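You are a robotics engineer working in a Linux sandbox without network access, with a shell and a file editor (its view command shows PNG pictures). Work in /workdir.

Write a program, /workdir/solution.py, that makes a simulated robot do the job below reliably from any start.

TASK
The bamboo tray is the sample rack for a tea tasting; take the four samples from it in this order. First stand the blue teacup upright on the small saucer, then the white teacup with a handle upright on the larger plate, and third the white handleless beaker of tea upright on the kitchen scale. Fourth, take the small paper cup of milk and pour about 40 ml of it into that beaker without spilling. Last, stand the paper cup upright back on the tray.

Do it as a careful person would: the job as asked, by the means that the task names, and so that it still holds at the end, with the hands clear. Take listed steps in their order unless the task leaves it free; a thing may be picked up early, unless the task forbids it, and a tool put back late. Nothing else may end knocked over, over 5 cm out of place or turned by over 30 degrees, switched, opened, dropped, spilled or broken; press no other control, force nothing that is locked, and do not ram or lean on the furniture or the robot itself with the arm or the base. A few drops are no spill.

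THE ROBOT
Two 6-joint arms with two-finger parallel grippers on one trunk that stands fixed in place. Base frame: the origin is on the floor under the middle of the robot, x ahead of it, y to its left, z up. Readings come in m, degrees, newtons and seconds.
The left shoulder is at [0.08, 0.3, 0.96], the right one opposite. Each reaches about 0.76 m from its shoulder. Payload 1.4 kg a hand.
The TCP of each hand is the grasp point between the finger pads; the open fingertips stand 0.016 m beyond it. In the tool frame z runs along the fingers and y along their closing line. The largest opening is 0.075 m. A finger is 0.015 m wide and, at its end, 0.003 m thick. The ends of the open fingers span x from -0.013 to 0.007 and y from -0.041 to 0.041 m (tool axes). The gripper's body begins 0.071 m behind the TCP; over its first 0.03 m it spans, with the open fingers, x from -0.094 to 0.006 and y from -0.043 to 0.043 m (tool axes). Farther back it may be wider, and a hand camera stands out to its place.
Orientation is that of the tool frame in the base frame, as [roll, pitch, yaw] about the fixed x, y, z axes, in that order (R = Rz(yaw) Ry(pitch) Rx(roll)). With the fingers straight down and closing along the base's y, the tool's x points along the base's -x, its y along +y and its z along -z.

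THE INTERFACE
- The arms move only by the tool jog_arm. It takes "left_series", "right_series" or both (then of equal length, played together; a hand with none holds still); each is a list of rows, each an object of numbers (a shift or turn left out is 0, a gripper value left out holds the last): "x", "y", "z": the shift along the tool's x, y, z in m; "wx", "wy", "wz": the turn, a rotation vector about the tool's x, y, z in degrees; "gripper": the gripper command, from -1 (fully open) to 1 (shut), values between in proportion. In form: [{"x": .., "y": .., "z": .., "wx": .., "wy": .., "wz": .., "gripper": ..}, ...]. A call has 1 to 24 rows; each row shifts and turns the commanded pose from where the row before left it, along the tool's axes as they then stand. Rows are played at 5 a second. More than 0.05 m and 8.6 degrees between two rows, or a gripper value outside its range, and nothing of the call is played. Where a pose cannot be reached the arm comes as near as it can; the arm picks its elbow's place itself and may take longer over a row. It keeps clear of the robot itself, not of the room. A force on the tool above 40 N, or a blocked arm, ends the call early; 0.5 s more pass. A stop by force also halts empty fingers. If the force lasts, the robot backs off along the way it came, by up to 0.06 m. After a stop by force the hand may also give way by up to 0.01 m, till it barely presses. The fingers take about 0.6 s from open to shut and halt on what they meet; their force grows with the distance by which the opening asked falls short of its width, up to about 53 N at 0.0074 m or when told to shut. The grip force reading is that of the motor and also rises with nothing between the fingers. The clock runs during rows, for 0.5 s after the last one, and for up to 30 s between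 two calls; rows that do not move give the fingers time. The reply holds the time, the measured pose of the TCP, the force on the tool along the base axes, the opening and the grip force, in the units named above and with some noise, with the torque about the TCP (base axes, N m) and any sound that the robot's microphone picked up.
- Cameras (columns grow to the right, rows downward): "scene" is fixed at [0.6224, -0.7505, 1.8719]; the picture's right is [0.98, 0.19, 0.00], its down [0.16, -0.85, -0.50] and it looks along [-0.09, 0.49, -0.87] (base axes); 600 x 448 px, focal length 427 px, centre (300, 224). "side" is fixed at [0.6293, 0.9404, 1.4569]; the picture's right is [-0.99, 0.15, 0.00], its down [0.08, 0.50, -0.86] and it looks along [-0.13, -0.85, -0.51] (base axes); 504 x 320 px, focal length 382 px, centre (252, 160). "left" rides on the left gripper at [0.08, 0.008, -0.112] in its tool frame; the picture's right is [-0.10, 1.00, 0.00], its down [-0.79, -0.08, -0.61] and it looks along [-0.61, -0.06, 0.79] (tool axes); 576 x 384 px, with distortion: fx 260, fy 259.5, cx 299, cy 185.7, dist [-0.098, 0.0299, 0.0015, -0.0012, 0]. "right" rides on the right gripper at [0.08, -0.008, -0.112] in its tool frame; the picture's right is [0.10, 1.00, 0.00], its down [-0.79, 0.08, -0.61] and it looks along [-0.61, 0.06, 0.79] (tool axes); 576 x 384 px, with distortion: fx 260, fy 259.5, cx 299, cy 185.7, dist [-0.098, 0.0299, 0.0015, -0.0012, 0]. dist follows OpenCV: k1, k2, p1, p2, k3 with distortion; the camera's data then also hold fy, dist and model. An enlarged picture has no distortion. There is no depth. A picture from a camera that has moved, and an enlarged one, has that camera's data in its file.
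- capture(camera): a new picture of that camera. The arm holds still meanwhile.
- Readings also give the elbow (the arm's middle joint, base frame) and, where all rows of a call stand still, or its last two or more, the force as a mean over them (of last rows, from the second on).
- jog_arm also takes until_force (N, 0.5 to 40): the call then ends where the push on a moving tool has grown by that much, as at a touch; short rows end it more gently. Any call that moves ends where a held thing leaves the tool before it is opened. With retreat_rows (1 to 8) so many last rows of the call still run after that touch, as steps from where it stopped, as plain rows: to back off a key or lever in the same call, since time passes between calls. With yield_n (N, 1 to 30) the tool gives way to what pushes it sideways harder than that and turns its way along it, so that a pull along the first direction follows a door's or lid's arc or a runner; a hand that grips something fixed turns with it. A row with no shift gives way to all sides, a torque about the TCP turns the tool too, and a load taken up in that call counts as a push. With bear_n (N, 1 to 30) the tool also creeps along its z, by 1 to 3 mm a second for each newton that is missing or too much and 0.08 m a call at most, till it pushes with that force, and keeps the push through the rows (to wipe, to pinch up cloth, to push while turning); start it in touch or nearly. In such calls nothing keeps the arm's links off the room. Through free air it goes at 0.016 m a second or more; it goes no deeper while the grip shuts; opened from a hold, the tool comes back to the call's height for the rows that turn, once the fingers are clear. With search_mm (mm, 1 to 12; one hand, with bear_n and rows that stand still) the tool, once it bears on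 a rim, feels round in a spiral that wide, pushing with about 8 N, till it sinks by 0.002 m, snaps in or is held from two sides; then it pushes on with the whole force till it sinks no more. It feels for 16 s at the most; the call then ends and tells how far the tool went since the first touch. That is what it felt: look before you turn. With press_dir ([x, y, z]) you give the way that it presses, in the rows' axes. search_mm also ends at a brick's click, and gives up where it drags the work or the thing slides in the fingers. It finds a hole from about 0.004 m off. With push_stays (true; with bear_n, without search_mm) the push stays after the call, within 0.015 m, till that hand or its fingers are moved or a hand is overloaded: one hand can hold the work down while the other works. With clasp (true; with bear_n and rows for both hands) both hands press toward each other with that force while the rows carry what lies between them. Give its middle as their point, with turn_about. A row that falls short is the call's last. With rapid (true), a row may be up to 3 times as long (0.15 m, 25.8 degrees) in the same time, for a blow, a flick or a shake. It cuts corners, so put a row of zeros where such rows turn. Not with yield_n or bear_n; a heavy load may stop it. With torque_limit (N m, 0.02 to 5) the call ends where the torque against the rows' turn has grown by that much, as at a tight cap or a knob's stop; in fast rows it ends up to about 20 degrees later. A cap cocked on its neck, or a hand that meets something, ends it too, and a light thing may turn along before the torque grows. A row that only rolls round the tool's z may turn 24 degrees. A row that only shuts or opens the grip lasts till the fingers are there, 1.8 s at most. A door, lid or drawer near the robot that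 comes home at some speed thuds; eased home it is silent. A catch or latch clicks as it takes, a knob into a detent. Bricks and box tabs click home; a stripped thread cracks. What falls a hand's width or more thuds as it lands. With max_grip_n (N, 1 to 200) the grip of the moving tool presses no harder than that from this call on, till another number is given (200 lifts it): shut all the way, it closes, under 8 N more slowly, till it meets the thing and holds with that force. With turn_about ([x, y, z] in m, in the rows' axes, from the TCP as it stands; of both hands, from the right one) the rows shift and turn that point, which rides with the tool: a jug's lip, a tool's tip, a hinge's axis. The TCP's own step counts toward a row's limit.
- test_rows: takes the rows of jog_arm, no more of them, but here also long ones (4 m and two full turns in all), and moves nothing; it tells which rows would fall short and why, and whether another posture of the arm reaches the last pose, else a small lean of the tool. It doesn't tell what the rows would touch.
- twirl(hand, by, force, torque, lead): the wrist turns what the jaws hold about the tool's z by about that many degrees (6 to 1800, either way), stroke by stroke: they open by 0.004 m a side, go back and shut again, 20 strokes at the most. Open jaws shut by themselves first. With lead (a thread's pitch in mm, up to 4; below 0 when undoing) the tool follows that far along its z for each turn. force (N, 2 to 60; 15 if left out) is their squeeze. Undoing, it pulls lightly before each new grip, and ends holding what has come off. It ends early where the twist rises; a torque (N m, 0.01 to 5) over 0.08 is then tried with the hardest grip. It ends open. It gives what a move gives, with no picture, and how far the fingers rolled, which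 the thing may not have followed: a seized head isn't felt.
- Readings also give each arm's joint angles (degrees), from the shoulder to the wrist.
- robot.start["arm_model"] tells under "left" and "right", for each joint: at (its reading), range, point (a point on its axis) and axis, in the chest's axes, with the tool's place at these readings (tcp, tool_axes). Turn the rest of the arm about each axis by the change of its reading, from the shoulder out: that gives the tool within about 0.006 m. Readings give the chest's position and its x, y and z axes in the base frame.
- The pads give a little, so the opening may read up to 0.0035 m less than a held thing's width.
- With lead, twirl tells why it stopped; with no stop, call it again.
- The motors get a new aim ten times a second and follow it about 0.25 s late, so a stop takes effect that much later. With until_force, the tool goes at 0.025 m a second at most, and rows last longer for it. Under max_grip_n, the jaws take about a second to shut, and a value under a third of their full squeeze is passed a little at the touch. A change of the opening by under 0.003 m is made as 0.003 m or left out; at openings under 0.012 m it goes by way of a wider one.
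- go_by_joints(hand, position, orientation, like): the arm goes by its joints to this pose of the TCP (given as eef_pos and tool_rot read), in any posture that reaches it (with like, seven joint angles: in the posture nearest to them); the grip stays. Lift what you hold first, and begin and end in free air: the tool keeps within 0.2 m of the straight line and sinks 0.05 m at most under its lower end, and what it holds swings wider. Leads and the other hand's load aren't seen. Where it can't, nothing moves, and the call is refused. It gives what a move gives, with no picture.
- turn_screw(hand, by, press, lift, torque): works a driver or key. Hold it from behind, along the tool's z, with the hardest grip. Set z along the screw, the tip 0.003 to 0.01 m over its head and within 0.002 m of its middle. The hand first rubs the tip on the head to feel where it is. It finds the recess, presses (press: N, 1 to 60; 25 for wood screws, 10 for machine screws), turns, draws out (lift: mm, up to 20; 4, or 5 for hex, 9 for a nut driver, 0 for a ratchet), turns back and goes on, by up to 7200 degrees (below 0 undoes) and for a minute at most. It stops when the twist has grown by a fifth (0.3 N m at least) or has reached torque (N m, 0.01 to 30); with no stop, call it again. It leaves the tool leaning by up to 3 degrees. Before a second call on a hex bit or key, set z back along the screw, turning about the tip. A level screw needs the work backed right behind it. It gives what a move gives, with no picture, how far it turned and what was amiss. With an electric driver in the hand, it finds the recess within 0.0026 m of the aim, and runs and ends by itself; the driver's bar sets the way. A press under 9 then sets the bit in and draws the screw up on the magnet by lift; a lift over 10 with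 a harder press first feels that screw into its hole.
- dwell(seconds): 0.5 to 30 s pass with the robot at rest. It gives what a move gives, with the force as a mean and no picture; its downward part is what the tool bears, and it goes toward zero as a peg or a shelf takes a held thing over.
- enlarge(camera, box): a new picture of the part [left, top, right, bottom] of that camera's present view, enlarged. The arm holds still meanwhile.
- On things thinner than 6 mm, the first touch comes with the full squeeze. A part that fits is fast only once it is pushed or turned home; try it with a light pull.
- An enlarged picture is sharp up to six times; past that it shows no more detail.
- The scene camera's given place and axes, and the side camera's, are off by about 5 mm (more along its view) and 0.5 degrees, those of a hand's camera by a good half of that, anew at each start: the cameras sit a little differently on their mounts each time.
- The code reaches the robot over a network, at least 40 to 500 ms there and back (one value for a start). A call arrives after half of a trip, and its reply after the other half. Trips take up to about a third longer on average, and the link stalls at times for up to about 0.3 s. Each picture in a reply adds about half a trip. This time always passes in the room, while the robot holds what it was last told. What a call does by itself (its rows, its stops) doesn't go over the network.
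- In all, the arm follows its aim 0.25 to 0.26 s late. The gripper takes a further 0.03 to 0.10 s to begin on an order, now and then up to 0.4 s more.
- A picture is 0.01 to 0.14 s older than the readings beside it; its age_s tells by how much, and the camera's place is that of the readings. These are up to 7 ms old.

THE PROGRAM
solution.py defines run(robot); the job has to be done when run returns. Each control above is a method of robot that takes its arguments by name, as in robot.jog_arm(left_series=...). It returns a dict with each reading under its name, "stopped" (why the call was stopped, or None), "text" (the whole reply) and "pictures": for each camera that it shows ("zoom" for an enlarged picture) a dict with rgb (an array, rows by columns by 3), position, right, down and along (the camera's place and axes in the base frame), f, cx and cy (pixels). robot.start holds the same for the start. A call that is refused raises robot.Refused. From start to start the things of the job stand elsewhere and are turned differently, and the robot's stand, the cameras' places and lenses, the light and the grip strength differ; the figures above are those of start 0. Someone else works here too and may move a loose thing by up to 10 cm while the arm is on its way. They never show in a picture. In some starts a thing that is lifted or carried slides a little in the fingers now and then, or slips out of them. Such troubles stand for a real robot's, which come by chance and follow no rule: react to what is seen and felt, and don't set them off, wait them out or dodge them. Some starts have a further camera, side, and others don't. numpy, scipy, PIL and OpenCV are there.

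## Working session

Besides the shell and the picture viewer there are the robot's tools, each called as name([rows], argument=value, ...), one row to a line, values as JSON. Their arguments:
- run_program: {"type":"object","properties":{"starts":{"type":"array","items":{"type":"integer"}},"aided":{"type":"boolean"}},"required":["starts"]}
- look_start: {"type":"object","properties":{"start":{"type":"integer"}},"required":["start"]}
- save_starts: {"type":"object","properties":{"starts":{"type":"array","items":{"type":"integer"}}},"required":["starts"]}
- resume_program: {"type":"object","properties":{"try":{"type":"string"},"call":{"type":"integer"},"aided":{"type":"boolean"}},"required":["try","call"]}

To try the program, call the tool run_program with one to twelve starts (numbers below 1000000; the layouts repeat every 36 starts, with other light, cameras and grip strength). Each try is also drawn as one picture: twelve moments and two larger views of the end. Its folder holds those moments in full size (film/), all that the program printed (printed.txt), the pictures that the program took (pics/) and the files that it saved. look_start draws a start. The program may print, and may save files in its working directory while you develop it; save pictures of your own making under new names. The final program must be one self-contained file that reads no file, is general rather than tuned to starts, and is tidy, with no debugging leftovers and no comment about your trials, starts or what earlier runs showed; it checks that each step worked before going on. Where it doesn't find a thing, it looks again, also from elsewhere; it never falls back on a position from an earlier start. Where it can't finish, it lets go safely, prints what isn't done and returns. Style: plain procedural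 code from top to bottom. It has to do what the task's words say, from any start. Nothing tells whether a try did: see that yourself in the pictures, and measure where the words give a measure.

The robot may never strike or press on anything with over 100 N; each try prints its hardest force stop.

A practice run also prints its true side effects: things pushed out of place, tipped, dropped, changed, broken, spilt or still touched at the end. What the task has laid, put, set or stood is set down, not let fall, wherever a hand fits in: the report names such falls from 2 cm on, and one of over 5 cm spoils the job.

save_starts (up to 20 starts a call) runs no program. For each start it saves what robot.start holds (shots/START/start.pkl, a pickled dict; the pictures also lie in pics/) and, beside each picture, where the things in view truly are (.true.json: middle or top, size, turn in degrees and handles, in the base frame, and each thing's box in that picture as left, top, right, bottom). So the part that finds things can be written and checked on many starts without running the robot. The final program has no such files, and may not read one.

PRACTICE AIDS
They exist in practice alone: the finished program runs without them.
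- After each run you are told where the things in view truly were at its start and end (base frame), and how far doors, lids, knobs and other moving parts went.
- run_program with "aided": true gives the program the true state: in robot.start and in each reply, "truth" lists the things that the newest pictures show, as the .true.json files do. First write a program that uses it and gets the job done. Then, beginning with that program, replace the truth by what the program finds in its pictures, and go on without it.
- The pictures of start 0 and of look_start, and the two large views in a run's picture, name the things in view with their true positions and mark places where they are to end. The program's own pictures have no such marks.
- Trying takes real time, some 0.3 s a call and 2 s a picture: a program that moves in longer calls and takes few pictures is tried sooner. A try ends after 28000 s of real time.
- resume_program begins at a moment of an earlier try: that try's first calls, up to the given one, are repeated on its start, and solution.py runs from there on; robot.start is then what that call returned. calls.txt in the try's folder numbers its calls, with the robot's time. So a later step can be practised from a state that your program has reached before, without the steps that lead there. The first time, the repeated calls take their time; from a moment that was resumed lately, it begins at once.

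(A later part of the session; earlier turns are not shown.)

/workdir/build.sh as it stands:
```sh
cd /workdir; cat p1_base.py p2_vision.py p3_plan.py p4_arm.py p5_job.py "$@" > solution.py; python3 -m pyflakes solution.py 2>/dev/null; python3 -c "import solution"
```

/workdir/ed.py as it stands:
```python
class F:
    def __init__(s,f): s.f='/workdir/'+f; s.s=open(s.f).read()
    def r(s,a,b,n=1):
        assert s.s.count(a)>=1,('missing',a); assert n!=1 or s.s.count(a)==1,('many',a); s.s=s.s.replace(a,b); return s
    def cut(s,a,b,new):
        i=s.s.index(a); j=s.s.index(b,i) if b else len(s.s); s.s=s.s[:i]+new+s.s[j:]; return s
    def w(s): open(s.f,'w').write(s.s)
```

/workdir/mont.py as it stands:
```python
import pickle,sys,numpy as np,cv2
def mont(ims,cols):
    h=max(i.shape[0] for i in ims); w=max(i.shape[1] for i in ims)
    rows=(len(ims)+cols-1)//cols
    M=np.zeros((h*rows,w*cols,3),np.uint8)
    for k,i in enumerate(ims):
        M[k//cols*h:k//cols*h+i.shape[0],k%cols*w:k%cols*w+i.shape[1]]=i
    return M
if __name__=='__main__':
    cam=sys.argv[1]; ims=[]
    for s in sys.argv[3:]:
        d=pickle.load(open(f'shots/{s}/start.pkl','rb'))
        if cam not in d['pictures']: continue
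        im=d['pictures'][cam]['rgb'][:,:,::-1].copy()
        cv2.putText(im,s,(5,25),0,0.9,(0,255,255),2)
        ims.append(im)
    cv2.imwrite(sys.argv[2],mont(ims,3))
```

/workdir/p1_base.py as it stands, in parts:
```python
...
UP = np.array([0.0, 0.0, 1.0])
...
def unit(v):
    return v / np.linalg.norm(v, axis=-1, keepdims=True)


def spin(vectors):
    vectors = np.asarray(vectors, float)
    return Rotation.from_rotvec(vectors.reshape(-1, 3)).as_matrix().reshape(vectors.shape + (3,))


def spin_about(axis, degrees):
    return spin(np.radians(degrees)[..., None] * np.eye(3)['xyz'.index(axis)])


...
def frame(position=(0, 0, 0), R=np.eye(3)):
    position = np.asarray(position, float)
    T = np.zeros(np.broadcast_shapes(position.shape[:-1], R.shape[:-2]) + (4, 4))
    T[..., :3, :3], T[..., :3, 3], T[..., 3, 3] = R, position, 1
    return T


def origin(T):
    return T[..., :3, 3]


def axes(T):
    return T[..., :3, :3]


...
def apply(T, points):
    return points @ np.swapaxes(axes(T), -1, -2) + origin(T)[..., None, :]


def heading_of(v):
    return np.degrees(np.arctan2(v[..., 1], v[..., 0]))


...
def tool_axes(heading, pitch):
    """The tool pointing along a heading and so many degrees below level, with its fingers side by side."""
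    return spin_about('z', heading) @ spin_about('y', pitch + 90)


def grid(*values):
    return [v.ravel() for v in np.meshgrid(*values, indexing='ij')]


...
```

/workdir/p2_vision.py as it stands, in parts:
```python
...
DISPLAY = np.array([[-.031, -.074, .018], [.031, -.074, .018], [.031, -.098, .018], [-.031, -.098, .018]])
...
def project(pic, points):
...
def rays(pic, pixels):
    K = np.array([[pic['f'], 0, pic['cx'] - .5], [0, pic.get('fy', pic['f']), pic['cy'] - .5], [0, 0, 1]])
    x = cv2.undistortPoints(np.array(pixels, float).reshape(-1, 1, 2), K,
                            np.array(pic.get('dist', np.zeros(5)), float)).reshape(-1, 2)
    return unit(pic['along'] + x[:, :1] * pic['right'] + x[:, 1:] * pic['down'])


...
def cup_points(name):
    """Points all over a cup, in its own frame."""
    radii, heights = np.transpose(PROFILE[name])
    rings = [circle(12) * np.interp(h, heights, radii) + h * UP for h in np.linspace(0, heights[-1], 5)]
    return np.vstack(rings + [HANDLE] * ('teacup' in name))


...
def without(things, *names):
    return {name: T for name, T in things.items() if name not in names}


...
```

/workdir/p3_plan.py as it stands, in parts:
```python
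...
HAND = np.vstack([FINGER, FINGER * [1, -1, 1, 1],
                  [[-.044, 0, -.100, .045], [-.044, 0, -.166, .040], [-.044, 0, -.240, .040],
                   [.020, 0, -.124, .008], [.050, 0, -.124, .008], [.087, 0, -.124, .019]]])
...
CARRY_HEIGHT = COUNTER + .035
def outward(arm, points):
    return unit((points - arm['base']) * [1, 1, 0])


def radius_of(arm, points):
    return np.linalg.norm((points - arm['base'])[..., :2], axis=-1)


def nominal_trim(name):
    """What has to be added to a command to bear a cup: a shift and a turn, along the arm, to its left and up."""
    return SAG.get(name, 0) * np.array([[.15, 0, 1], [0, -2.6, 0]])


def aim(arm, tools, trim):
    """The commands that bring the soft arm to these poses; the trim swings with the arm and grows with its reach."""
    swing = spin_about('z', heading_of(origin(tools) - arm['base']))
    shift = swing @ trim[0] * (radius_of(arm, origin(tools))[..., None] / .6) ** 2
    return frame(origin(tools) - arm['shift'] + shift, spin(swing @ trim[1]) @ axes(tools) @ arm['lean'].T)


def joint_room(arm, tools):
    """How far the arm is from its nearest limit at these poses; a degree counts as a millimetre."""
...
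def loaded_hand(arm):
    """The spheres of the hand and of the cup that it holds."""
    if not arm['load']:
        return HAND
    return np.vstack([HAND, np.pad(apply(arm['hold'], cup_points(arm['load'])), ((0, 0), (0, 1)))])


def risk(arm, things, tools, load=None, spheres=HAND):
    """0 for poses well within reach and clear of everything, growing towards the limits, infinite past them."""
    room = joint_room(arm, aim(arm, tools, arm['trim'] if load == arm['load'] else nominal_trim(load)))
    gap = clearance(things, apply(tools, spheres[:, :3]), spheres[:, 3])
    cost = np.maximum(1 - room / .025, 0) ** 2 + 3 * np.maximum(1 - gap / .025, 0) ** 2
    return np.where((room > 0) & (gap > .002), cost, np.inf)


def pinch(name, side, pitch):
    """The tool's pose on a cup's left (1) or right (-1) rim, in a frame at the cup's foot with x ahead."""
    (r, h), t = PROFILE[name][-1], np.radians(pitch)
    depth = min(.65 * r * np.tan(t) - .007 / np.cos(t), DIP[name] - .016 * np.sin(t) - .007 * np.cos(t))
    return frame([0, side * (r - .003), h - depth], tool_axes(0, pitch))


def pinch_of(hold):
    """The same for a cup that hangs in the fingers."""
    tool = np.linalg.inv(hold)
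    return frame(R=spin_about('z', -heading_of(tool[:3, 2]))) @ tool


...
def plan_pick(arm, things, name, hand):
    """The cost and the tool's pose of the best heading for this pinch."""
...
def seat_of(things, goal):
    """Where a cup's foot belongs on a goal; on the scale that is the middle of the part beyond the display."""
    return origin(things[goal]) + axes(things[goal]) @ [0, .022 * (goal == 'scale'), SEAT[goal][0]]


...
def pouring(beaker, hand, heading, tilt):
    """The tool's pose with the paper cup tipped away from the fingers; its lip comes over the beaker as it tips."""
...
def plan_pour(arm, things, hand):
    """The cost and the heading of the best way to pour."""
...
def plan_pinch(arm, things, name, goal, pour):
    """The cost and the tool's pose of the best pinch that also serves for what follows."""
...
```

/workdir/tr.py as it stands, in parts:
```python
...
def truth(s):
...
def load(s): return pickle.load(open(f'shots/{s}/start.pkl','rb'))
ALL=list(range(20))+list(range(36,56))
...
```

View /workdir/v/a.png

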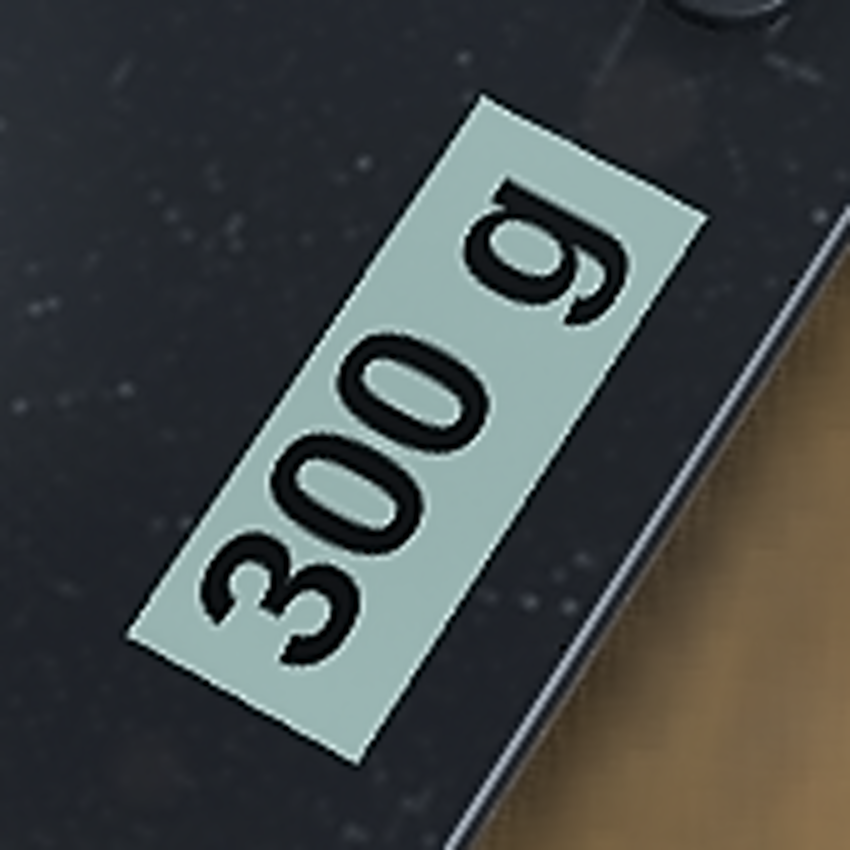

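```bash
cd /workdir && cat > lib.py <<'E'
import sys,time,json,glob,os
os.environ['OPENBLAS_NUM_THREADS']='1'
for _f in ('p1_base.py','p2_vision.py','p3_plan.py','p4_arm.py','p5_job.py'): exec(open('/workdir/'+_f).read())
from tr import truth,load,ALL
from mont import mont
np.set_printoptions(suppress=True,linewidth=200,precision=3)
NM={'blue':'blue teacup','white':'white teacup','paper':'paper cup'}
def world(s):
    T=truth(s); return {NM.get(k,k):frame(v[0],spin_about('z',v[1])) for k,v in T.items() if k!='kettle'}
def loadpic(f):
    j=json.load(open(f[:-4]+'.json')); j={k:(np.array(v) if isinstance(v,list) else v) for k,v in j.items()}; j['rgb']=cv2.imread(f)[:,:,::-1].copy(); return j
def mk(n): return {'side':n,'base':np.array([.06,.3 if n=='left' else -.3,.96]),'shift':np.array([.002,0,-.01]),'lean':spin([0,.06,0]),'trim':nominal_trim(None),'load':None,'hold':None}
def desc(arm,T):
    z=T[:3,2]; return f"p{np.degrees(np.arcsin(-z[2])):.0f} h{heading_of(z)-heading_of(origin(T)-arm['base']):+.0f}"
E
cat > ocr0.py <<'E'
from lib import *
f=sorted(glob.glob('runs/010_start3/pics/*zoom.png')); P=[loadpic(x) for x in f]
q=np.array([[127,635],[483,93],[709,216],[358,767]])/5+[219.5,169.5]
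r=rays(P[0],q); X=P[0]['position']+r*((.928-P[0]['position'][2])/r[:,2])[:,None]
L=(X-origin(world(3)['scale']))@axes(world(3)['scale']); print(L*1000)
W=np.linalg.norm(X[1]-X[0]); H=np.linalg.norm(X[2]-X[1]); print(W,H,np.linalg.norm(X[2]-X[3]),np.linalg.norm(X[0]-X[3]))
k=8000; M=cv2.getPerspectiveTransform(q.astype(np.float32),(np.array([[0,0],[W,0],[W,H],[0,H]])*k-.5).astype(np.float32))
ims=[cv2.warpPerspective(p['rgb'][...,1],M,(int(W*k),int(H*k)),flags=cv2.INTER_CUBIC) for p in P]
np.save('v/disp.npy',ims)
m=np.mean(ims[:10],0)[8:-8,8:-8]<100
print('cols',(np.nonzero(np.diff(m.any(0).astype(int)))[0]+9)/8,'rows',(np.nonzero(np.diff(m[:,:300].any(1).astype(int)))[0]+9)/8,(np.nonzero(np.diff(m[:,350:].any(1).astype(int)))[0]+9)/8)
cv2.imwrite('v/a.png',mont([np.dstack([i]*3) for i in ims[9:]],3))
E
python3 ocr0.py
```

```text
[[ -35.41   -77.339   18.   ]
 [  24.203  -76.525   18.   ]
 [  24.244 -100.636   18.   ]
 [ -35.333 -101.363   18.   ]]
0.05961892866800805 0.02411105669526089 0.05958174373234548 0.02402352849145162
cols [ 4.625 14.5   16.    25.625 27.    36.5   43.625 53.625] rows [ 2.75 17.  ] [ 6. 21.]
```

View /workdir/v/a.png

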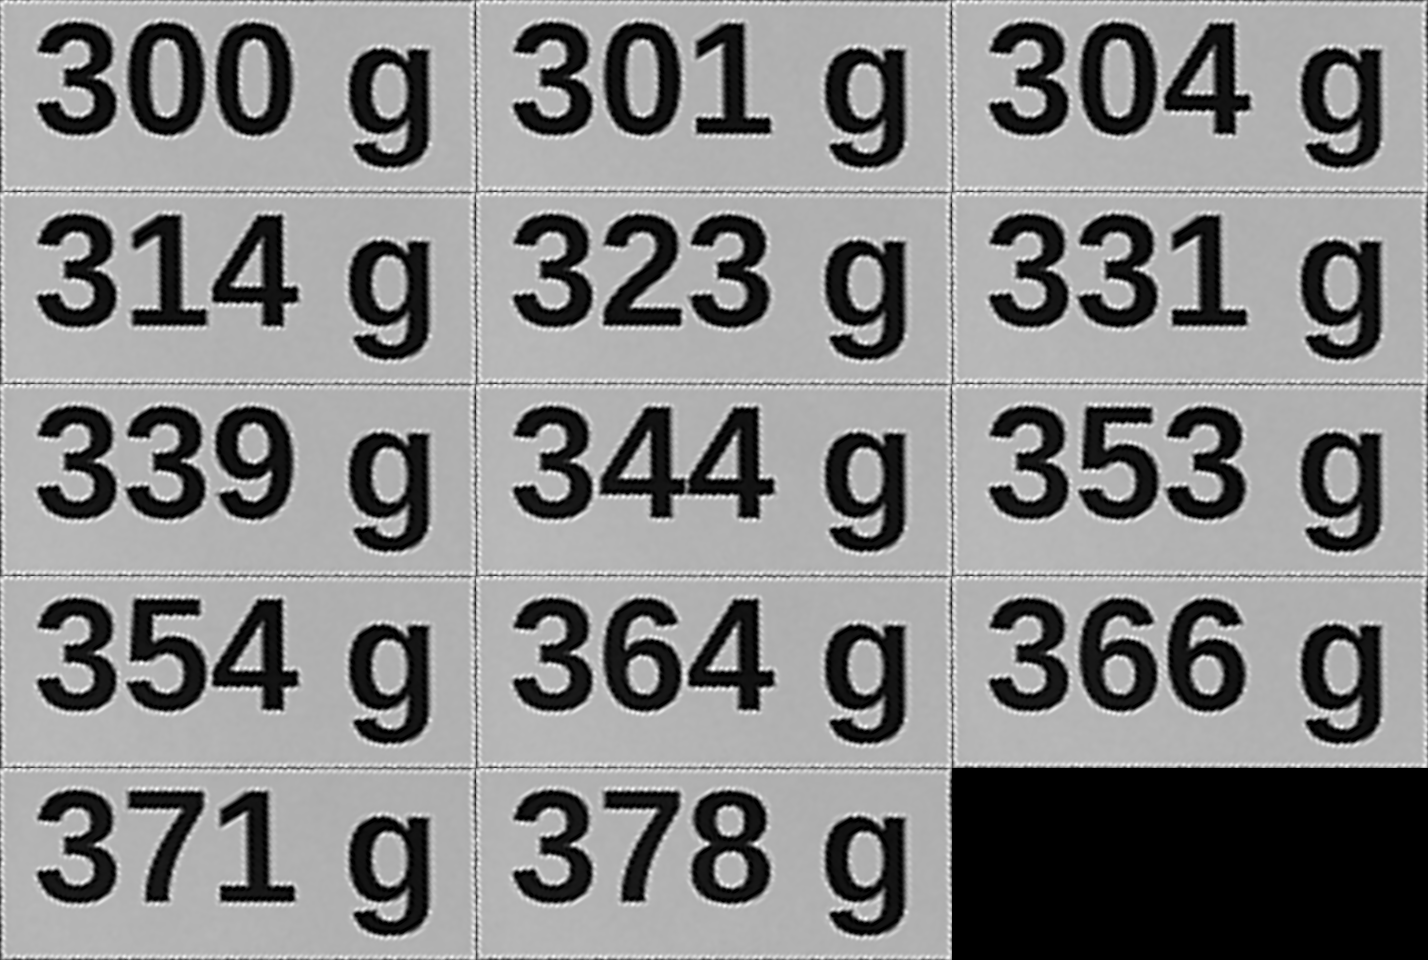

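```bash
cd /workdir && cat > ocr1.py <<'E'
import numpy as np,cv2
ims=np.load('v/disp.npy').astype(np.float32)
vals=[300]*10+[301,304,314,323,331,339,344,353,354,364,366,371,378]
cells={d:[] for d in range(10)}
for im,v in zip(ims,vals):
    for i,d in enumerate(str(v)):
        x=int(round((4.3+11*i)*8)); c=im[23:23+112,x:x+88]
        cells[int(d)].append(np.clip((178-c)/(178-20),0,1))
F=np.hstack([cv2.resize(np.median(cells[d],0),(11,14),interpolation=cv2.INTER_AREA) for d in range(10)])
rows=[''.join(' .+#'[int(round(v*3))] for v in r) for r in F]
txt="FONT = (\n"+''.join(f"    '{r}',\n" for r in rows)+")\n"
print(txt)
open('p2b_display.py','w').write('''

# ---------------------------------------------------------------- the scale's display

# The display's digits, at one character to the millimetre.
'''+txt+'''

def read_display(pic, scale):
    """The three digits on the display in an enlarged picture, as a number; None unless all of them are clear."""
    ink = np.pad([[' .+#'.index(mark) for mark in row] for row in FONT], ((2, 2), (0, 0))).astype(np.float32)
    glyphs = np.hsplit(cv2.resize(-ink, None, fx=2, fy=2), 10)
    green, fits = pic['rgb'][..., 1].astype(np.float32), []
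    for turn in (-7, -3.5, 0, 3.5, 7):
        T = scale @ frame(DISPLAY.mean(0), spin_about('z', turn))
        middle, right, down = project(pic, apply(T, np.array([[0, 0, 0], [.0005, 0, 0], [0, -.0005, 0]])))
        A = np.column_stack([right - middle, down - middle])
        flat = cv2.warpAffine(green, np.column_stack([A, middle - A @ [220, 180]]), (440, 360),
                              flags=cv2.WARP_INVERSE_MAP | cv2.INTER_LINEAR)
        scores = np.array([cv2.dilate(cv2.matchTemplate(flat, glyph, cv2.TM_CCOEFF_NORMED), np.ones((3, 5)))
                           for glyph in glyphs])
        places = np.array([scores[..., :-44], scores[..., 22:-22], scores[..., 44:]]).reshape(3, 10, -1)
        fits.append(places[..., places.max(1).sum(0).argmax()])
    fit = max(fits, key=lambda fit: fit.max(1).sum())
    second, best = np.sort(fit, axis=1)[:, -2:].T
    return int(fit.argmax(1) @ [100, 10, 1]) if best.min() > .8 and (best - second).min() > .03 else None
''')
E
python3 ocr1.py; sed -i 's/p2_vision.py p3/p2_vision.py p2b_display.py p3/' build.sh; sed -i "s/'p2_vision.py',/'p2_vision.py','p2b_display.py',/" lib.py
cat > ocr2.py <<'E'
from lib import *
src=open('p2b_display.py').read().replace("    return int(fit","    global LAST; LAST=(best.min(),(best-second).min())\n    return int(fit"); exec(src)
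f=sorted(glob.glob('runs/010_start3/pics/*zoom.png')); P=[loadpic(x) for x in f][9:]
vals=[300,301,304,314,323,331,339,344,353,354,364,366,371,378]
S=world(3)['scale']; rng=np.random.default_rng(0)
for blur,noise,sx in((0,0,1),(1.5,4,1),(2.2,6,1),(3,6,1),(1.5,4,1.06)):
    o=[];t0=time.time()
    for p,v in zip(P,vals):
        im=p['rgb'].astype(np.float32)
        if blur: im=cv2.GaussianBlur(im,(0,0),blur)+rng.normal(size=im.shape)*noise
        q=dict(p,rgb=im.clip(0,255).astype(np.uint8),fy=p['f']*sx,cy=p['cy']-(sx-1)*500)
        r=read_display(q,S@frame(rng.normal(size=3)*[.02,.02,0],spin_about('z',rng.normal()*3)))
        o.append(f"{'ok' if r==v else r}:{LAST[0]:.2f}/{LAST[1]:.2f}")
    print(blur,*o,round((time.time()-t0)/14,2))
E
python3 ocr2.py
```

```text
FONT = (
    '  .+###+       +##.     .+###+.    .+###+.       .###   +#######+    +###+.  .#########.  .+###+.    .+###+   ',
    '  #######    .####.    .#######.  +#######.      ####   +#######+   +######. .#########. .#######.  .######+  ',
    ' +##. .##.  +##+##.    ###. .###  ###. .##+     +####   +##        .##+ .##+  ......+##  ###   ###  ###. .##+ ',
    ' ##+   +##  ++..##.    +#+   +## .++.   ##+    .##+##   +#+        +##   ...       .##.  ##+   +## .##+   +## ',
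    ' ##+   +##  .  .##.          +##        ##+    +#..##   +#+ ...    ##+             +#+   ###   +## .##.   +## ',
    '.##+   .##.    .##.         .##+     ..+##.   .#+ .##   ###+###+  .##.+##+.       .##.   .##+.+##. .##+   +##.',
    '.##+   .##.    .##.        .###     .###+     ##. .##   ########+ .########+      ##+     .#####.   ###. .###.',
    '.##+   .##.    .##.       +###.      ####+.  +#+  .##   +++.  +##..###. .###     +##.    .##+++##.  .########.',
    ' ##+   .##.    .##.      +##+.         .##+ .#+   .##         .##..##+   .##.    ##+     ##+   +##.  .###+.##.',
    ' ##+   +##     .##.     +##+            +##.+##########       .##+ ##+   .##.   .##.    .##+   .##.       +## ',
    ' +##   +##     .##.    .##+      +##.   +##.+##########.++.   .##. +##   .##.   +##.    .##+   .##. ...   +## ',
    ' .##+..##+     .##.    ###...... .###...###       .##.  ###...###  .##+ .###    ###      ###   +##. +##. +##+ ',
    '  +######   +########+.#########. +#######+       .##.  .#######.   +######.    ##+      .###+###+  .######+  ',
    '   +###+    +++#++#+#+.++++++++#.  .+###+.        .##.   .+###+.     .###+.     +++       .+###+.    .+###+   ',
)

0 ok:0.94/0.15 ok:0.93/0.15 ok:0.93/0.15 ok:0.92/0.17 ok:0.93/0.16 ok:0.92/0.16 ok:0.92/0.15 ok:0.94/0.16 ok:0.93/0.17 ok:0.92/0.14 ok:0.93/0.12 ok:0.92/0.12 ok:0.87/0.18 ok:0.91/0.17 0.16
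1.5 ok:0.97/0.16 ok:0.94/0.17 ok:0.96/0.17 ok:0.97/0.18 ok:0.96/0.18 ok:0.96/0.18 ok:0.95/0.14 ok:0.96/0.18 ok:0.96/0.18 ok:0.97/0.15 ok:0.96/0.11 ok:0.96/0.12 ok:0.96/0.17 ok:0.96/0.15 0.17
2.2 ok:0.95/0.15 ok:0.94/0.15 ok:0.92/0.17 ok:0.93/0.21 ok:0.93/0.20 ok:0.93/0.22 ok:0.94/0.13 ok:0.93/0.21 ok:0.93/0.12 ok:0.93/0.13 ok:0.93/0.12 ok:0.94/0.13 ok:0.95/0.21 ok:0.93/0.11 0.17
3 ok:0.87/0.14 ok:0.86/0.14 ok:0.86/0.13 ok:0.87/0.21 ok:0.88/0.21 ok:0.88/0.19 ok:0.88/0.12 ok:0.87/0.22 ok:0.87/0.12 ok:0.86/0.11 ok:0.86/0.10 ok:0.86/0.11 ok:0.88/0.20 ok:0.88/0.07 0.17
1.5 ok:0.93/0.14 ok:0.95/0.17 ok:0.96/0.15 ok:0.96/0.16 ok:0.97/0.18 ok:0.97/0.17 ok:0.97/0.15 ok:0.95/0.17 ok:0.96/0.12 ok:0.97/0.16 ok:0.96/0.12 ok:0.96/0.11 ok:0.97/0.17 ok:0.94/0.12 0.17
```

```bash
cd /workdir && python3 - <<'E'
from ed import F
F('p2b_display.py').r("green, fits = pic['rgb'][..., 1].astype(np.float32), []","green, fits = cv2.GaussianBlur(pic['rgb'][..., 1].astype(np.float32), (0, 0), 1), []").w()
E
python3 ocr2.py | cut -c1-200; grep -n "out of reach" -r runs/010_start0/*.txt | head; tail -5 runs/010_start0/calls.txt | cut -c1-300
python3 - <<'E'
import sys; sys.path.insert(0,'/workdir')
from lib import *
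for s in ALL:
    p=load(s)['pictures']; print(s,p['side']['position'].round(2) if 'side' in p else None, end='; ')
E
cat > vis.py <<'E'
from lib import *
rng=np.random.default_rng(1)
cams=[load(s)['pictures']['scene']['position'] for s in ALL]
def gapv(eyes,target,sp):
    d=np.linalg.norm(eyes-target,axis=-1,keepdims=True); t=(eyes-target)/d; o=sp[:,:3]-target
    al=np.minimum((t@o.T).clip(0),d)
    return (np.linalg.norm(o-al[...,None]*t[:,None],axis=-1)-sp[:,3]).min(-1)
def elbow(arm,tool):
    wrist=origin(tool)+axes(tool)@[-.044,0,-.1663]; out=outward(arm,wrist); al=tool[:3,2]
    hand=np.arctan2(al[2],al@out); u=radius_of(arm,wrist)-.02-.074*np.cos(hand); v=wrist[2]-.96-.074*np.sin(hand); span=np.hypot(u,v)
    up=np.arctan2(v,u)+np.arccos(np.clip((.264**2+span**2-.2523**2)/(.528*span),-1,1))
    return arm['base']+out*(.02+.264*np.cos(up))+UP*.264*np.sin(up), arm['base']+out*(.02+u)+UP*v
def S(P,r): return np.column_stack([P,np.full(len(P),r)])
def bodies(arm,tool,hand,th):
    e,j=elbow(arm,tool); cup=tool@np.linalg.inv(hand)
    return np.vstack([np.column_stack([apply(tool,HAND[:,:3]),HAND[:,3]+.008]),S(apply(cup,cup_points('paper cup')),.012),S(apply(th['beaker'],cup_points('beaker')),.012),
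        S(np.linspace(e,j,8),.045),S(np.linspace(arm['base'],e,8),.045)])
res=[]
for k in range(150):
    s=rng.integers(20); th=world(s); th['scale']=frame(origin(th['scale']),spin_about('z',rng.uniform(0,360))); cam=cams[rng.integers(40)]
    for n,g in(('blue teacup','saucer'),('white teacup','plate'),('beaker','scale')): th[n]=frame(seat_of(th,g))
    L,R=mk('left'),mk('right'); D=apply(th['scale'],np.array([[-.009,-.084,.018]]))[0]
    c,tool=plan_pinch(L,th,'paper cup','tray',True)
    if np.isinf(c): print('inf',s); continue
    hand=pinch_of(np.linalg.inv(tool)@th['paper cup']); hd=plan_pour(L,th,hand)[1]
    tools=pouring(th['beaker'],hand,hd,np.array([45.,60,72])); B=[bodies(L,t,hand,th) for t in tools]
    a=min(gapv(cam[None],D,b)[0] for b in B)
    # best over heading
    best=-1
    for h in heading_of(origin(th['beaker'])-L['base'])+np.arange(-48,49,12.):
        tl=pouring(th['beaker'],hand,h,np.array([0,15,30,45.,60,72,90]))
        if risk(L,without(th,'paper cup'),tl,'paper cup').max()<.5: best=max(best,min(gapv(cam[None],D,bodies(L,t,hand,th))[0] for t in tl[3:6]))
    turn,rad,h=grid(np.arange(-60,21,10.),[.25,.32,.39,.46,.53],[.14,.21,.28,.35,.42])
    P=R['base']+spin_about('z',heading_of(D-R['base'])+turn)[:,:,0]*rad[:,None]+h[:,None]*UP
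    si=D-P; el=np.degrees(np.arcsin(-unit(si)[:,2])); T=frame(P,tool_axes(heading_of(si),el+10))
    eye=origin(T)+axes(T)@[.08,0,-.112]; ok=risk(R,without(th,'paper cup'),T)<.5
    far=np.min([np.linalg.norm(apply(T,HAND[:,:3])[:,:,None]-b[:,:3],axis=-1).min((1,2)) for b in B],0); ok&=far>.15
    d=np.linalg.norm(eye-D,axis=1); sinel=(eye-D)[:,2]/d; res_=1100/d/1000*sinel
    g=np.min([gapv(eye,D,b) for b in B],0); good=ok&(g>0)&(res_>.6)
    res.append((a>0,best>0,good.any(),np.sign(hand[1,3]),res_[good].max() if good.any() else 0))
    if a<=0 and not good.any(): print(s,'yaw',round(heading_of(th['scale'][:3,0])),cam.round(2),'side',np.sign(hand[1,3]),round(a,3),round(best,3),g[ok].max().round(3))
r=np.array(res); print(r.mean(0),'either',np.mean((r[:,0]>0)|(r[:,2]>0)),np.mean((r[:,1]>0)|(r[:,2]>0)))
E
python3 vis.py
```

```text
0 ok:0.98/0.16 ok:0.98/0.16 ok:0.97/0.16 ok:0.96/0.18 ok:0.98/0.17 ok:0.97/0.18 ok:0.97/0.15 ok:0.98/0.18 ok:0.97/0.17 ok:0.97/0.14 ok:0.98/0.12 ok:0.97/0.12 ok:0.92/0.19 ok:0.96/0.17 0.19
1.5 ok:0.96/0.16 ok:0.94/0.17 ok:0.95/0.17 ok:0.96/0.18 ok:0.96/0.19 ok:0.95/0.19 ok:0.95/0.14 ok:0.95/0.19 ok:0.95/0.17 ok:0.96/0.14 ok:0.95/0.11 ok:0.96/0.11 ok:0.96/0.18 ok:0.95/0.14 0.17
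2.2 ok:0.94/0.14 ok:0.93/0.15 ok:0.91/0.16 ok:0.91/0.21 ok:0.92/0.21 ok:0.93/0.22 ok:0.93/0.13 ok:0.92/0.22 ok:0.92/0.11 ok:0.92/0.12 ok:0.92/0.12 ok:0.93/0.12 ok:0.94/0.21 ok:0.92/0.11 0.16
3 ok:0.85/0.13 ok:0.84/0.13 ok:0.85/0.12 ok:0.86/0.20 ok:0.86/0.20 ok:0.87/0.19 ok:0.86/0.12 ok:0.86/0.22 ok:0.86/0.11 ok:0.85/0.10 ok:0.85/0.10 ok:0.85/0.11 ok:0.87/0.20 ok:0.86/0.06 0.16
1.5 ok:0.93/0.14 ok:0.95/0.17 ok:0.95/0.15 ok:0.94/0.17 ok:0.96/0.18 ok:0.96/0.18 ok:0.96/0.15 ok:0.95/0.18 ok:0.95/0.11 ok:0.96/0.15 ok:0.96/0.11 ok:0.95/0.11 ok:0.96/0.18 ok:0.93/0.11 0.17
runs/010_start0/printed.txt:51:    raise RuntimeError(f"the {arm['side']} arm stopped short: {reply['stopped'] or 'out of reach'}")
runs/010_start0/printed.txt:52:RuntimeError: the left arm stopped short: out of reach
66 105.4 s jog_arm
67 106.3 s jog_arm
68 106.5 s capture
69 108.8 s jog_arm
70 110.2 s jog_arm
0 [0.63 0.94 1.46]; 1 [0.65 1.75 1.7 ]; 2 [0.61 1.37 1.55]; 3 [0.87 1.39 1.38]; 4 [0.39 1.01 1.48]; 5 [ 0.71 -0.95  1.53]; 6 [0.5  0.98 1.45]; 7 [0.64 1.35 1.44]; 8 [0.64 1.41 1.54]; 9 [0.58 1.39 1.52]; 10 [0.61 1.07 1.4 ]; 11 [0.69 0.96 1.29]; 12 [0.6  1.06 1.34]; 13 [0.54 0.99 1.28]; 14 [0.47 1.15 1.26]; 15 [0.83 1.03 1.27]; 16 [0.68 1.01 1.4 ]; 17 [0.46 1.01 1.51]; 18 [0.79 1.03 1.28]; 19 [0.72 1.77 1.64]; 36 [0.71 0.95 1.41]; 37 [0.47 1.4  1.47]; 38 [0.69 1.06 1.33]; 39 [0.5  1.42 1.38]; 40 [0.76 1.   1.47]; 41 [0.78 1.09 1.27]; 42 [0.63 1.03 1.26]; 43 [0.7  0.96 1.48]; 44 [0.78 1.74 1.75]; 45 [0.87 1.35 1.51]; 46 [0.41 1.74 1.74]; 47 [0.55 0.97 1.29]; 48 [0.79 1.04 1.28]; 49 [0.45 0.92 1.47]; 50 [0.61 1.46 1.49]; 51 [0.43 0.98 1.5 ]; 52 [0.8  0.97 1.43]; 53 [0.69 1.04 1.39]; 54 [0.62 1.02 1.43]; 55 [0.48 1.09 1.35]; 4 yaw 152 [ 0.56 -1.22  1.79] side -1.0 -0.008 -0.003 -0.0
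2 yaw 163 [ 0.56 -1.22  1.79] side -1.0 -0.009 -0.009 -0.001
inf 1
inf 1
16 yaw 170 [-0.1   0.6   2.19] side -1.0 -0.012 0.002 0.01
1 yaw 88 [0.2  0.81 1.64] side -1.0 -0.006 -0.006 0.046
8 yaw 113 [0.18 0.55 1.83] side -1.0 -0.005 0.001 0.034
14 yaw -152 [ 0.56 -1.22  1.79] side -1.0 -0.011 -0.011 0.042
19 yaw -180 [ 0.53 -1.18  1.73] side -1.0 -0.008 -0.0 0.01
1 yaw 145 [ 0.39 -0.62  1.94] side -1.0 -0.01 -0.006 -0.001
13 yaw 141 [ 0.41 -0.83  1.63] side -1.0 -0.009 -0.007 0.001
0 yaw 178 [ 0.62 -0.75  1.87] side -1.0 -0.012 -0.01 0.022
9 yaw 172 [ 0.15 -0.47  1.89] side -1.0 -0.01 -0.009 -0.001
13 yaw -142 [ 0.11 -0.57  1.84] side -1.0 -0.015 -0.017 0.052
1 yaw 104 [0.13 0.62 1.87] side -1.0 -0.02 -0.016 0.036
16 yaw -176 [0.16 0.58 1.86] side -1.0 -0.008 0.009 0.027
14 yaw -167 [ 0.41 -0.83  1.63] side -1.0 -0.006 -0.006 0.029
1 yaw 130 [ 0.03 -0.71  1.68] side -1.0 -0.011 -0.01 0.004
0 yaw 95 [0.12 0.5  1.94] side -1.0 -0.04 -0.036 0.041
3 yaw 139 [0.16 0.58 1.86] side -1.0 -0.001 0.018 0.005
inf 1
inf 1
[ 0.664  0.705  0.671 -1.     0.552] either 0.8767123287671232 0.8972602739726028
```

```bash
cd /workdir && python3 - <<'E'
s=open('vis.py').read()
i=s.index("    # best over heading"); 
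s=s[:i]+'''
    L['load']='paper cup'; L['hold']=np.linalg.inv(hand); oth=without(th,'paper cup')
    turn,rad,h,yaw=grid(np.arange(-32,33,8.),np.arange(.3,.66,.07),[.0,.04,.08,.12],np.arange(-60,61,20.))
    az=heading_of(origin(th['beaker'])-L['base'])+turn
    P=L['base']+spin_about('z',az)[:,:,0]*rad[:,None]; P[:,2]=CARRY_HEIGHT+h
    T=frame(P,spin_about('z',az+yaw))@hand
    eye=origin(T)+axes(T)@[.08,0,-.112]; loc=np.einsum('ni,nij->nj',D-eye,axes(T))
    X=loc@np.array([[0,1,0],[-.79,0,-.61],[-.61,0,.79]]).T
    fov=(X[:,2]>.05)&(np.abs(X[:,0])<.85*X[:,2])&(X[:,1]>-.55*X[:,2])&(X[:,1]<0)&(X[:,0]*np.sign(hand[1,3])*-1<-.1*X[:,2])
    fov=(X[:,2]>.05)&(np.abs(X[:,0])<.85*X[:,2])&(X[:,1]>-.55*X[:,2])&(X[:,1]<0)&(loc[:,1]*L['hold'][1,3]<0)&(np.abs(X[:,0])>.2*X[:,2])
    ok=fov&(risk(L,oth,T,None,loaded_hand(L))<.5)&(P[:,0]<.72)
    d=np.linalg.norm(eye-D,axis=1); sinel=(eye-D)[:,2]/d
    g=gapv(eye,D,S(apply(th['beaker'],cup_points('beaker')),.012)); good=ok&(g>.005)&(sinel>.28)
    res.append((a>0,good.any(),good.sum()))
    if not good.any(): print(s,'yaw',round(heading_of(th['scale'][:3,0])),a>0,ok.sum(),g[ok].max().round(3) if ok.any() else None)
r=np.array(res); print(r.mean(0),'either',np.mean((r[:,0]>0)|(r[:,1]>0)))
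'''
open('vis2.py','w').write(s)
E
python3 vis2.py
```

```text
13 yaw -89 True 15 0.052
inf 1
inf 1
1 yaw 88 False 84 0.028
1 yaw 123 True 71 0.033
1 yaw 145 False 64 0.048
13 yaw -142 False 21 0.052
1 yaw 104 False 76 0.012
1 yaw -140 True 12 0.052
1 yaw 130 False 65 0.039
1 yaw 12 False 39 0.053
inf 1
13 yaw -138 True 22 0.053
inf 1
[ 0.664  0.932 34.623] either 0.958904109589041
```

```bash
cd /workdir && python3 mont.py scene v/a.png 1 4 8 12 14 19
```

```text
(no output)
```

View /workdir/v/a.png

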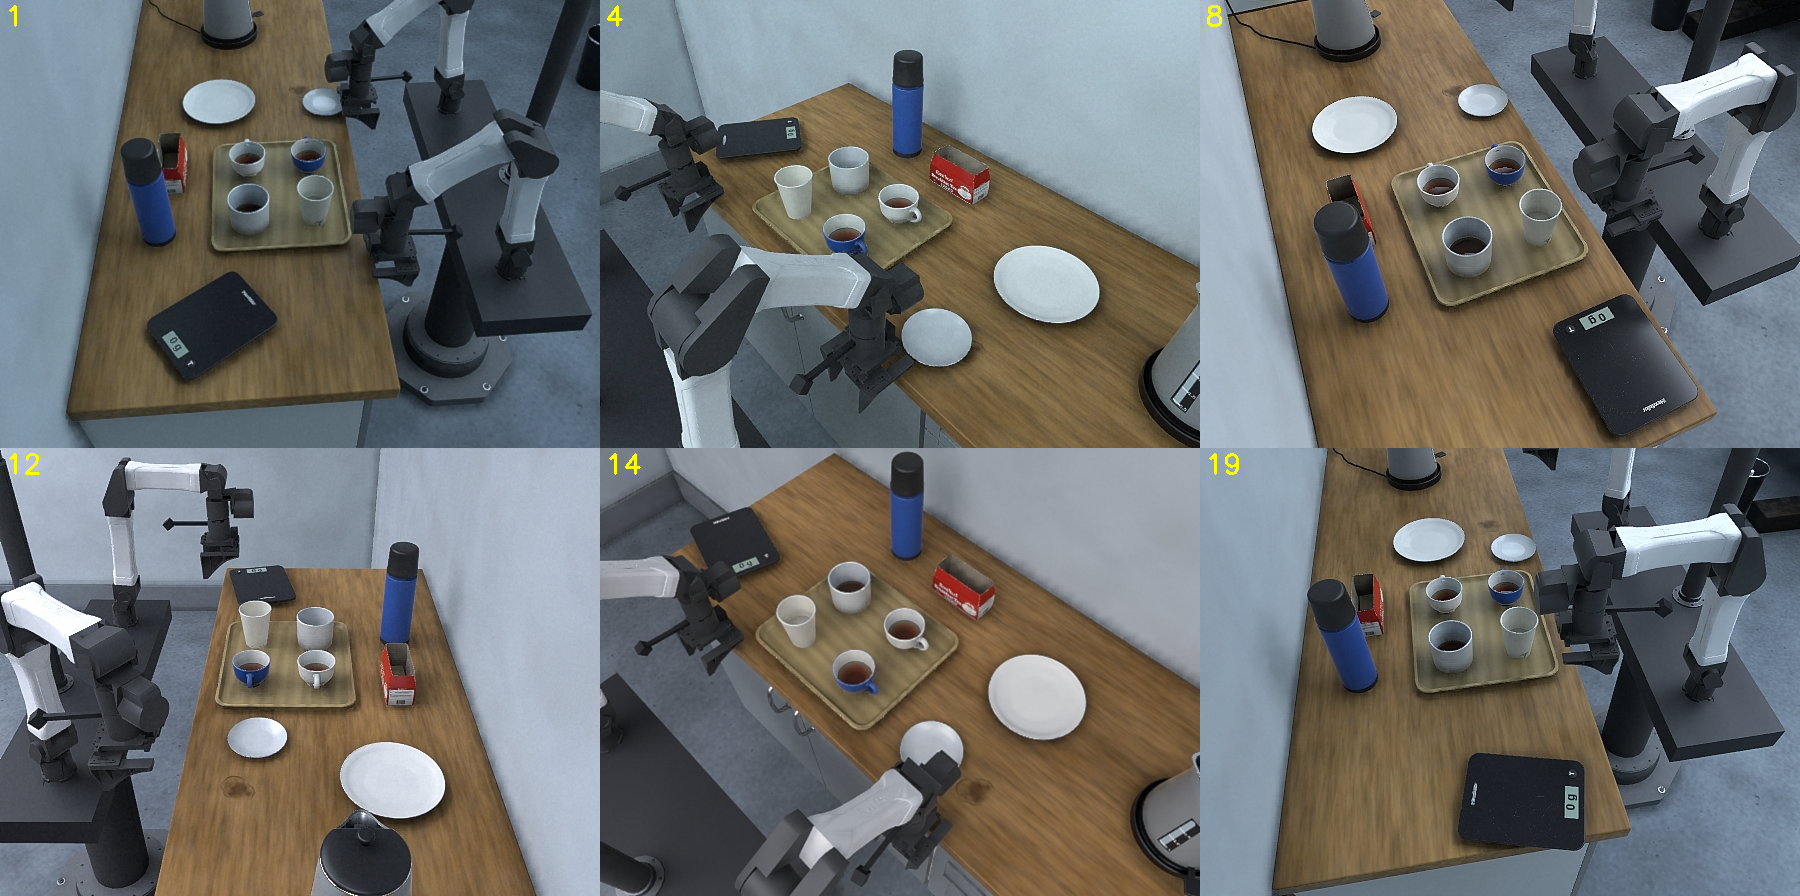

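```bash
cd /workdir && cat > reach.py <<'E'
from lib import *
L=mk('left')
for side in(-1,1):
  print('side',side,'pitch',list(range(20,47,4)))
  for rad in np.arange(.56,.73,.02):
    o=[]
    for pitch in range(20,47,4):
        hand=pinch('paper cup',side,pitch); B=frame([.06+rad,.3,.928]); turn=np.arange(-48,49,6.)
        tl=pouring(B,hand,turn[:,None],np.arange(0,91,15.))
        room=joint_room(L,aim(L,tl,nominal_trim('paper cup'))); k=room.min(1).argmax()
        o.append(f'{room[k].min()*1000:4.0f}@{turn[k]:+3.0f}/{room[k].argmin()*15:2d}')
    print(f'{rad:.2f}',*o)
th=world(1)
for s in (0,1,2,4,11,13):
  th=world(s)
  for n,g in(('blue teacup','saucer'),('white teacup','plate'),('beaker','scale')): th[n]=frame(seat_of(th,g))
  print(s,radius_of(L,origin(th['beaker'])),[(side,p,round(plan_pick(L,th,'paper cup',pinch('paper cup',side,p))[0],1),round(plan_pour(L,th,pinch('paper cup',side,p))[0],1)) for side in(-1,1) for p in (20,26,32,38)])
print([ (p,round((.0965-pinch('paper cup',1,p)[2,3])*1000,1)) for p in range(20,47,4)])
E
python3 reach.py | sed 's/np.float64//g'
```

```text
side -1 pitch [20, 24, 28, 32, 36, 40, 44]
0.56   25@+24/90   25@+18/90   25@+18/90   25@+12/90   24@ +6/90   24@ +0/90   24@ -6/90
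0.58   25@+18/90   25@+18/90   25@+12/90   24@ +6/90   24@ +0/90   24@ -6/90   17@ -6/30
0.60   25@+12/90   25@+12/90   25@ +6/90   24@ +0/90   24@ -6/90   17@ -6/30    1@ -6/30
0.62   25@ +6/90   25@ +6/90   24@ +0/90   24@ -6/90   15@ -6/30    0@ -6/30  -16@ -6/30
0.64   25@ +6/90   25@ +0/90   24@ -6/90   12@ -6/30   -2@ -6/30  -17@ -6/30  -34@ -6/30
0.66   25@ +0/90   21@ -6/45    8@ -6/45   -5@ -6/30  -19@ -6/30  -34@ -6/30  -51@ -6/30
0.68   14@ -6/45    3@ -6/45  -10@ -6/45  -23@ -6/30  -37@ -6/30  -52@ -6/30  -69@ -6/30
0.70   -4@ -6/45  -16@ -6/45  -28@ -6/45  -41@ -6/45  -55@ -6/30  -70@ -6/30  -87@ -6/30
0.72  -22@ -6/45  -34@ -6/45  -46@ -6/45  -59@ -6/45  -73@ -6/30  -88@ -6/30 -104@ -6/30
side 1 pitch [20, 24, 28, 32, 36, 40, 44]
0.56   25@-24/90   25@-18/90   25@-18/90   25@-12/90   24@ -6/90   24@ +0/90   24@ +6/90
0.58   25@-18/90   25@-18/90   25@-12/90   24@ -6/90   24@ +0/90   24@ +6/90   17@ +6/30
0.60   25@-12/90   25@-12/90   25@ -6/90   24@ +0/90   24@ +6/90   17@ +6/30    1@ +6/30
0.62   25@ -6/90   25@ -6/90   24@ +0/90   24@ +6/90   15@ +6/30    0@ +6/30  -16@ +6/30
0.64   25@ -6/90   25@ +0/90   24@ +6/90   12@ +6/30   -2@ +6/30  -17@ +6/30  -34@ +6/30
0.66   25@ +0/90   21@ +6/45    8@ +6/45   -5@ +6/30  -19@ +6/30  -34@ +6/30  -51@ +6/30
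0.68   14@ +6/45    3@ +6/45  -10@ +6/45  -23@ +6/30  -37@ +6/30  -52@ +6/30  -69@ +6/30
0.70   -4@ +6/45  -16@ +6/45  -28@ +6/45  -41@ +6/45  -55@ +6/30  -70@ +6/30  -87@ +6/30
0.72  -22@ +6/45  -34@ +6/45  -46@ +6/45  -59@ +6/45  -73@ +6/30  -88@ +6/30 -104@ +6/30
0 0.6032140778740352 [(-1, 20, (0.0), (0.0)), (-1, 26, (0.0), (0.0)), (-1, 32, (0.0), (0.0)), (-1, 38, (0.1), (0.0)), (1, 20, (0.0), (0.0)), (1, 26, (0.0), (0.0)), (1, 32, (0.0), (0.0)), (1, 38, (0.1), (0.0))]
1 0.6640086545738854 [(-1, 20, (0.0), (0.0)), (-1, 26, (0.0), (0.6)), (-1, 32, (0.0), (inf)), (-1, 38, (0.1), (inf)), (1, 20, (0.0), (0.0)), (1, 26, (0.0), (0.6)), (1, 32, (0.0), (inf)), (1, 38, (0.1), (inf))]
2 0.5659783106254744 [(-1, 20, (0.0), (0.0)), (-1, 26, (0.0), (0.0)), (-1, 32, (0.0), (0.0)), (-1, 38, (0.1), (0.0)), (1, 20, (0.0), (0.0)), (1, 26, (0.0), (0.0)), (1, 32, (0.0), (0.0)), (1, 38, (0.1), (0.0))]
4 0.5384089311889024 [(-1, 20, (0.0), (0.0)), (-1, 26, (0.0), (0.0)), (-1, 32, (0.0), (0.0)), (-1, 38, (0.1), (0.0)), (1, 20, (0.0), (0.0)), (1, 26, (0.0), (0.0)), (1, 32, (0.0), (0.0)), (1, 38, (0.1), (0.0))]
11 0.6228198918085068 [(-1, 20, (0.0), (0.0)), (-1, 26, (0.0), (0.0)), (-1, 32, (0.0), (0.0)), (-1, 38, (0.1), (1.2)), (1, 20, (0.0), (0.0)), (1, 26, (0.0), (0.0)), (1, 32, (0.0), (0.0)), (1, 38, (0.1), (1.2))]
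13 0.633033009408825 [(-1, 20, (0.0), (0.0)), (-1, 26, (0.0), (0.0)), (-1, 32, (0.0), (0.1)), (-1, 38, (0.1), (inf)), (1, 20, (0.0), (0.0)), (1, 26, (0.0), (0.0)), (1, 32, (0.0), (0.1)), (1, 38, (0.1), (inf))]
[(20, (1.8)), (24, (3.7)), (28, (5.6)), (32, (7.7)), (36, (9.9)), (40, (11.4)), (44, (10.9))]
```

```bash
cd /workdir && cat > reach.py <<'E'
from lib import *
L=mk('left')
for side in(-1,):
  print('side',side,'pitch',list(range(24,47,4)))
  for rad in np.arange(.40,.73,.03):
    o=[]
    for pitch in range(24,47,4):
        best=[]
        for phi in range(-40,41,10):
            hand=frame(R=spin_about('z',float(phi)))@pinch('paper cup',side,pitch); B=frame([.06+rad,.3,.928]); turn=np.arange(-60,61,6.)
            tl=pouring(B,hand,turn[:,None]-phi,np.arange(0,91,15.))
            room=joint_room(L,aim(L,tl,nominal_trim('paper cup'))); k=room.min(1).argmax()
            best.append((min(room[k].min(),.024)-abs(phi)*1e-6,phi,turn[k],room[k].argmin()*15))
        b=max(best); o.append(f'{b[0]*1000:4.0f} f{b[1]:+3d}@{b[2]:+3.0f}/{b[3]:2d}')
    print(f'{rad:.2f}',*o)
E
python3 reach.py
```

```text
side -1 pitch [24, 28, 32, 36, 40, 44]
0.40   24 f +0@+36/90   24 f +0@+42/90   24 f +0@+48/90   24 f +0@+42/90   24 f +0@+42/90   24 f +0@+36/90
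0.43   24 f +0@+36/90   24 f +0@+42/90   24 f +0@+42/90   24 f +0@+36/90   24 f +0@+36/90   24 f +0@+30/90
0.46   24 f +0@+42/90   24 f +0@+36/90   24 f +0@+36/90   24 f +0@+30/90   24 f +0@+30/90   24 f +0@+24/90
0.49   24 f +0@+36/90   24 f +0@+30/90   24 f +0@+30/90   24 f +0@+24/90   24 f +0@+24/90   24 f +0@+18/90
0.52   24 f +0@+30/90   24 f +0@+24/90   24 f +0@+24/90   24 f +0@+18/90   24 f +0@+12/90   24 f +0@ +6/90
0.55   24 f +0@+24/90   24 f +0@+18/90   24 f +0@+12/90   24 f +0@+12/90   24 f +0@ +6/90   24 f+10@ +6/30
0.58   24 f +0@+18/90   24 f +0@+12/90   24 f +0@ +6/90   24 f +0@ +0/90   24 f +0@ -6/90   19 f-10@-12/90
0.61   24 f +0@ +6/90   24 f +0@ +6/90   24 f +0@ +0/90   24 f +0@ -6/30   17 f-10@-18/90    6 f-20@-30/15
0.64   24 f +0@ +0/90   24 f +0@ -6/90   19 f-10@-18/90   11 f-20@-30/90   -3 f-20@-30/15  -20 f-20@-30/15
0.67   20 f-10@-18/90   14 f-20@-30/90    2 f-20@-30/15  -13 f-20@-30/15  -29 f-20@-30/15  -46 f-20@-30/30
0.70    2 f-20@-30/15  -11 f-20@-30/15  -26 f-20@-30/15  -40 f-20@-30/15  -56 f-20@-30/15  -73 f-20@-30/30
```

```bash
cd /workdir && grep -rn -i "reach" runs/*/printed.txt | cut -c1-500 | head -12
```

```text
runs/002_start0/printed.txt:23:left hand out of reach, approached as far as the arm can: row 4 (row 4: joint 4 at its end (1 is at the shoulder); short by 0.01 m and 0.0 degrees)
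runs/002_start0/printed.txt:32:right hand out of reach, approached as far as the arm can: row 4 (row 4: joint 4 at its end (1 is at the shoulder); short by 0.009 m and 0.0 degrees)
runs/002_start0/printed.txt:36:chest axes: [[1.0, 0.0, 0.0], [0.0, 1.0, 0.0], [0.0, 0.0, 1.0]] [] ['stopped', 'text', 't', 'left_eef_pos', 'left_tool_rot', 'left_contact_force', 'left_torque', 'left_width', 'left_gripper_force', 'left_joint angles', 'left_elbow', 'left hand out of reach, approached as far as the arm can', 'right_eef_pos', 'right_tool_rot', 'right_contact_force', 'right_torque', 'right_width', 'right_gripper_force', 'right_joint angles', 'right_elbow', 'right hand out of reach, a
runs/002_start0/printed.txt:58:every row is in reach ['stopped', 'text', 'every row is in reach', 'truth', 'pictures']
runs/006_start0/printed.txt:33:left hand out of reach, approached as far as the arm can: row 10 (row 10: the arm can't take that pose from this posture; short by 0.005 m and 0.0 degrees)
runs/006_start0/printed.txt:54:left hand out of reach, approached as far as the arm can: row 1 (row 1: the arm can't take that pose from this posture; short by 0.004 m and 0.0 degrees)
runs/006_start0/printed.txt:75:left hand out of reach, approached as far as the arm can: row 2 (row 2: the arm can't take that pose from this posture; short by 0.01 m and 2.0 degrees)
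runs/006_start0/printed.txt:201:left hand out of reach, approached as far as the arm can: row 8 (row 8: the arm is stretched; short by 0.003 m and 4.0 degrees)
runs/006_start0/printed.txt:226:left hand out of reach, approached as far as the arm can: row 5 (row 5: the arm is stretched; short by 0.002 m and 3.0 degrees)
runs/009_start0/printed.txt:90:    raise RuntimeError(f"the {arm['side']} arm stopped short: {reply['stopped'] or 'out of reach'}")
runs/009_start0/printed.txt:91:RuntimeError: the left arm stopped short: out of reach
runs/010_start0/printed.txt:51:    raise RuntimeError(f"the {arm['side']} arm stopped short: {reply['stopped'] or 'out of reach'}")
```

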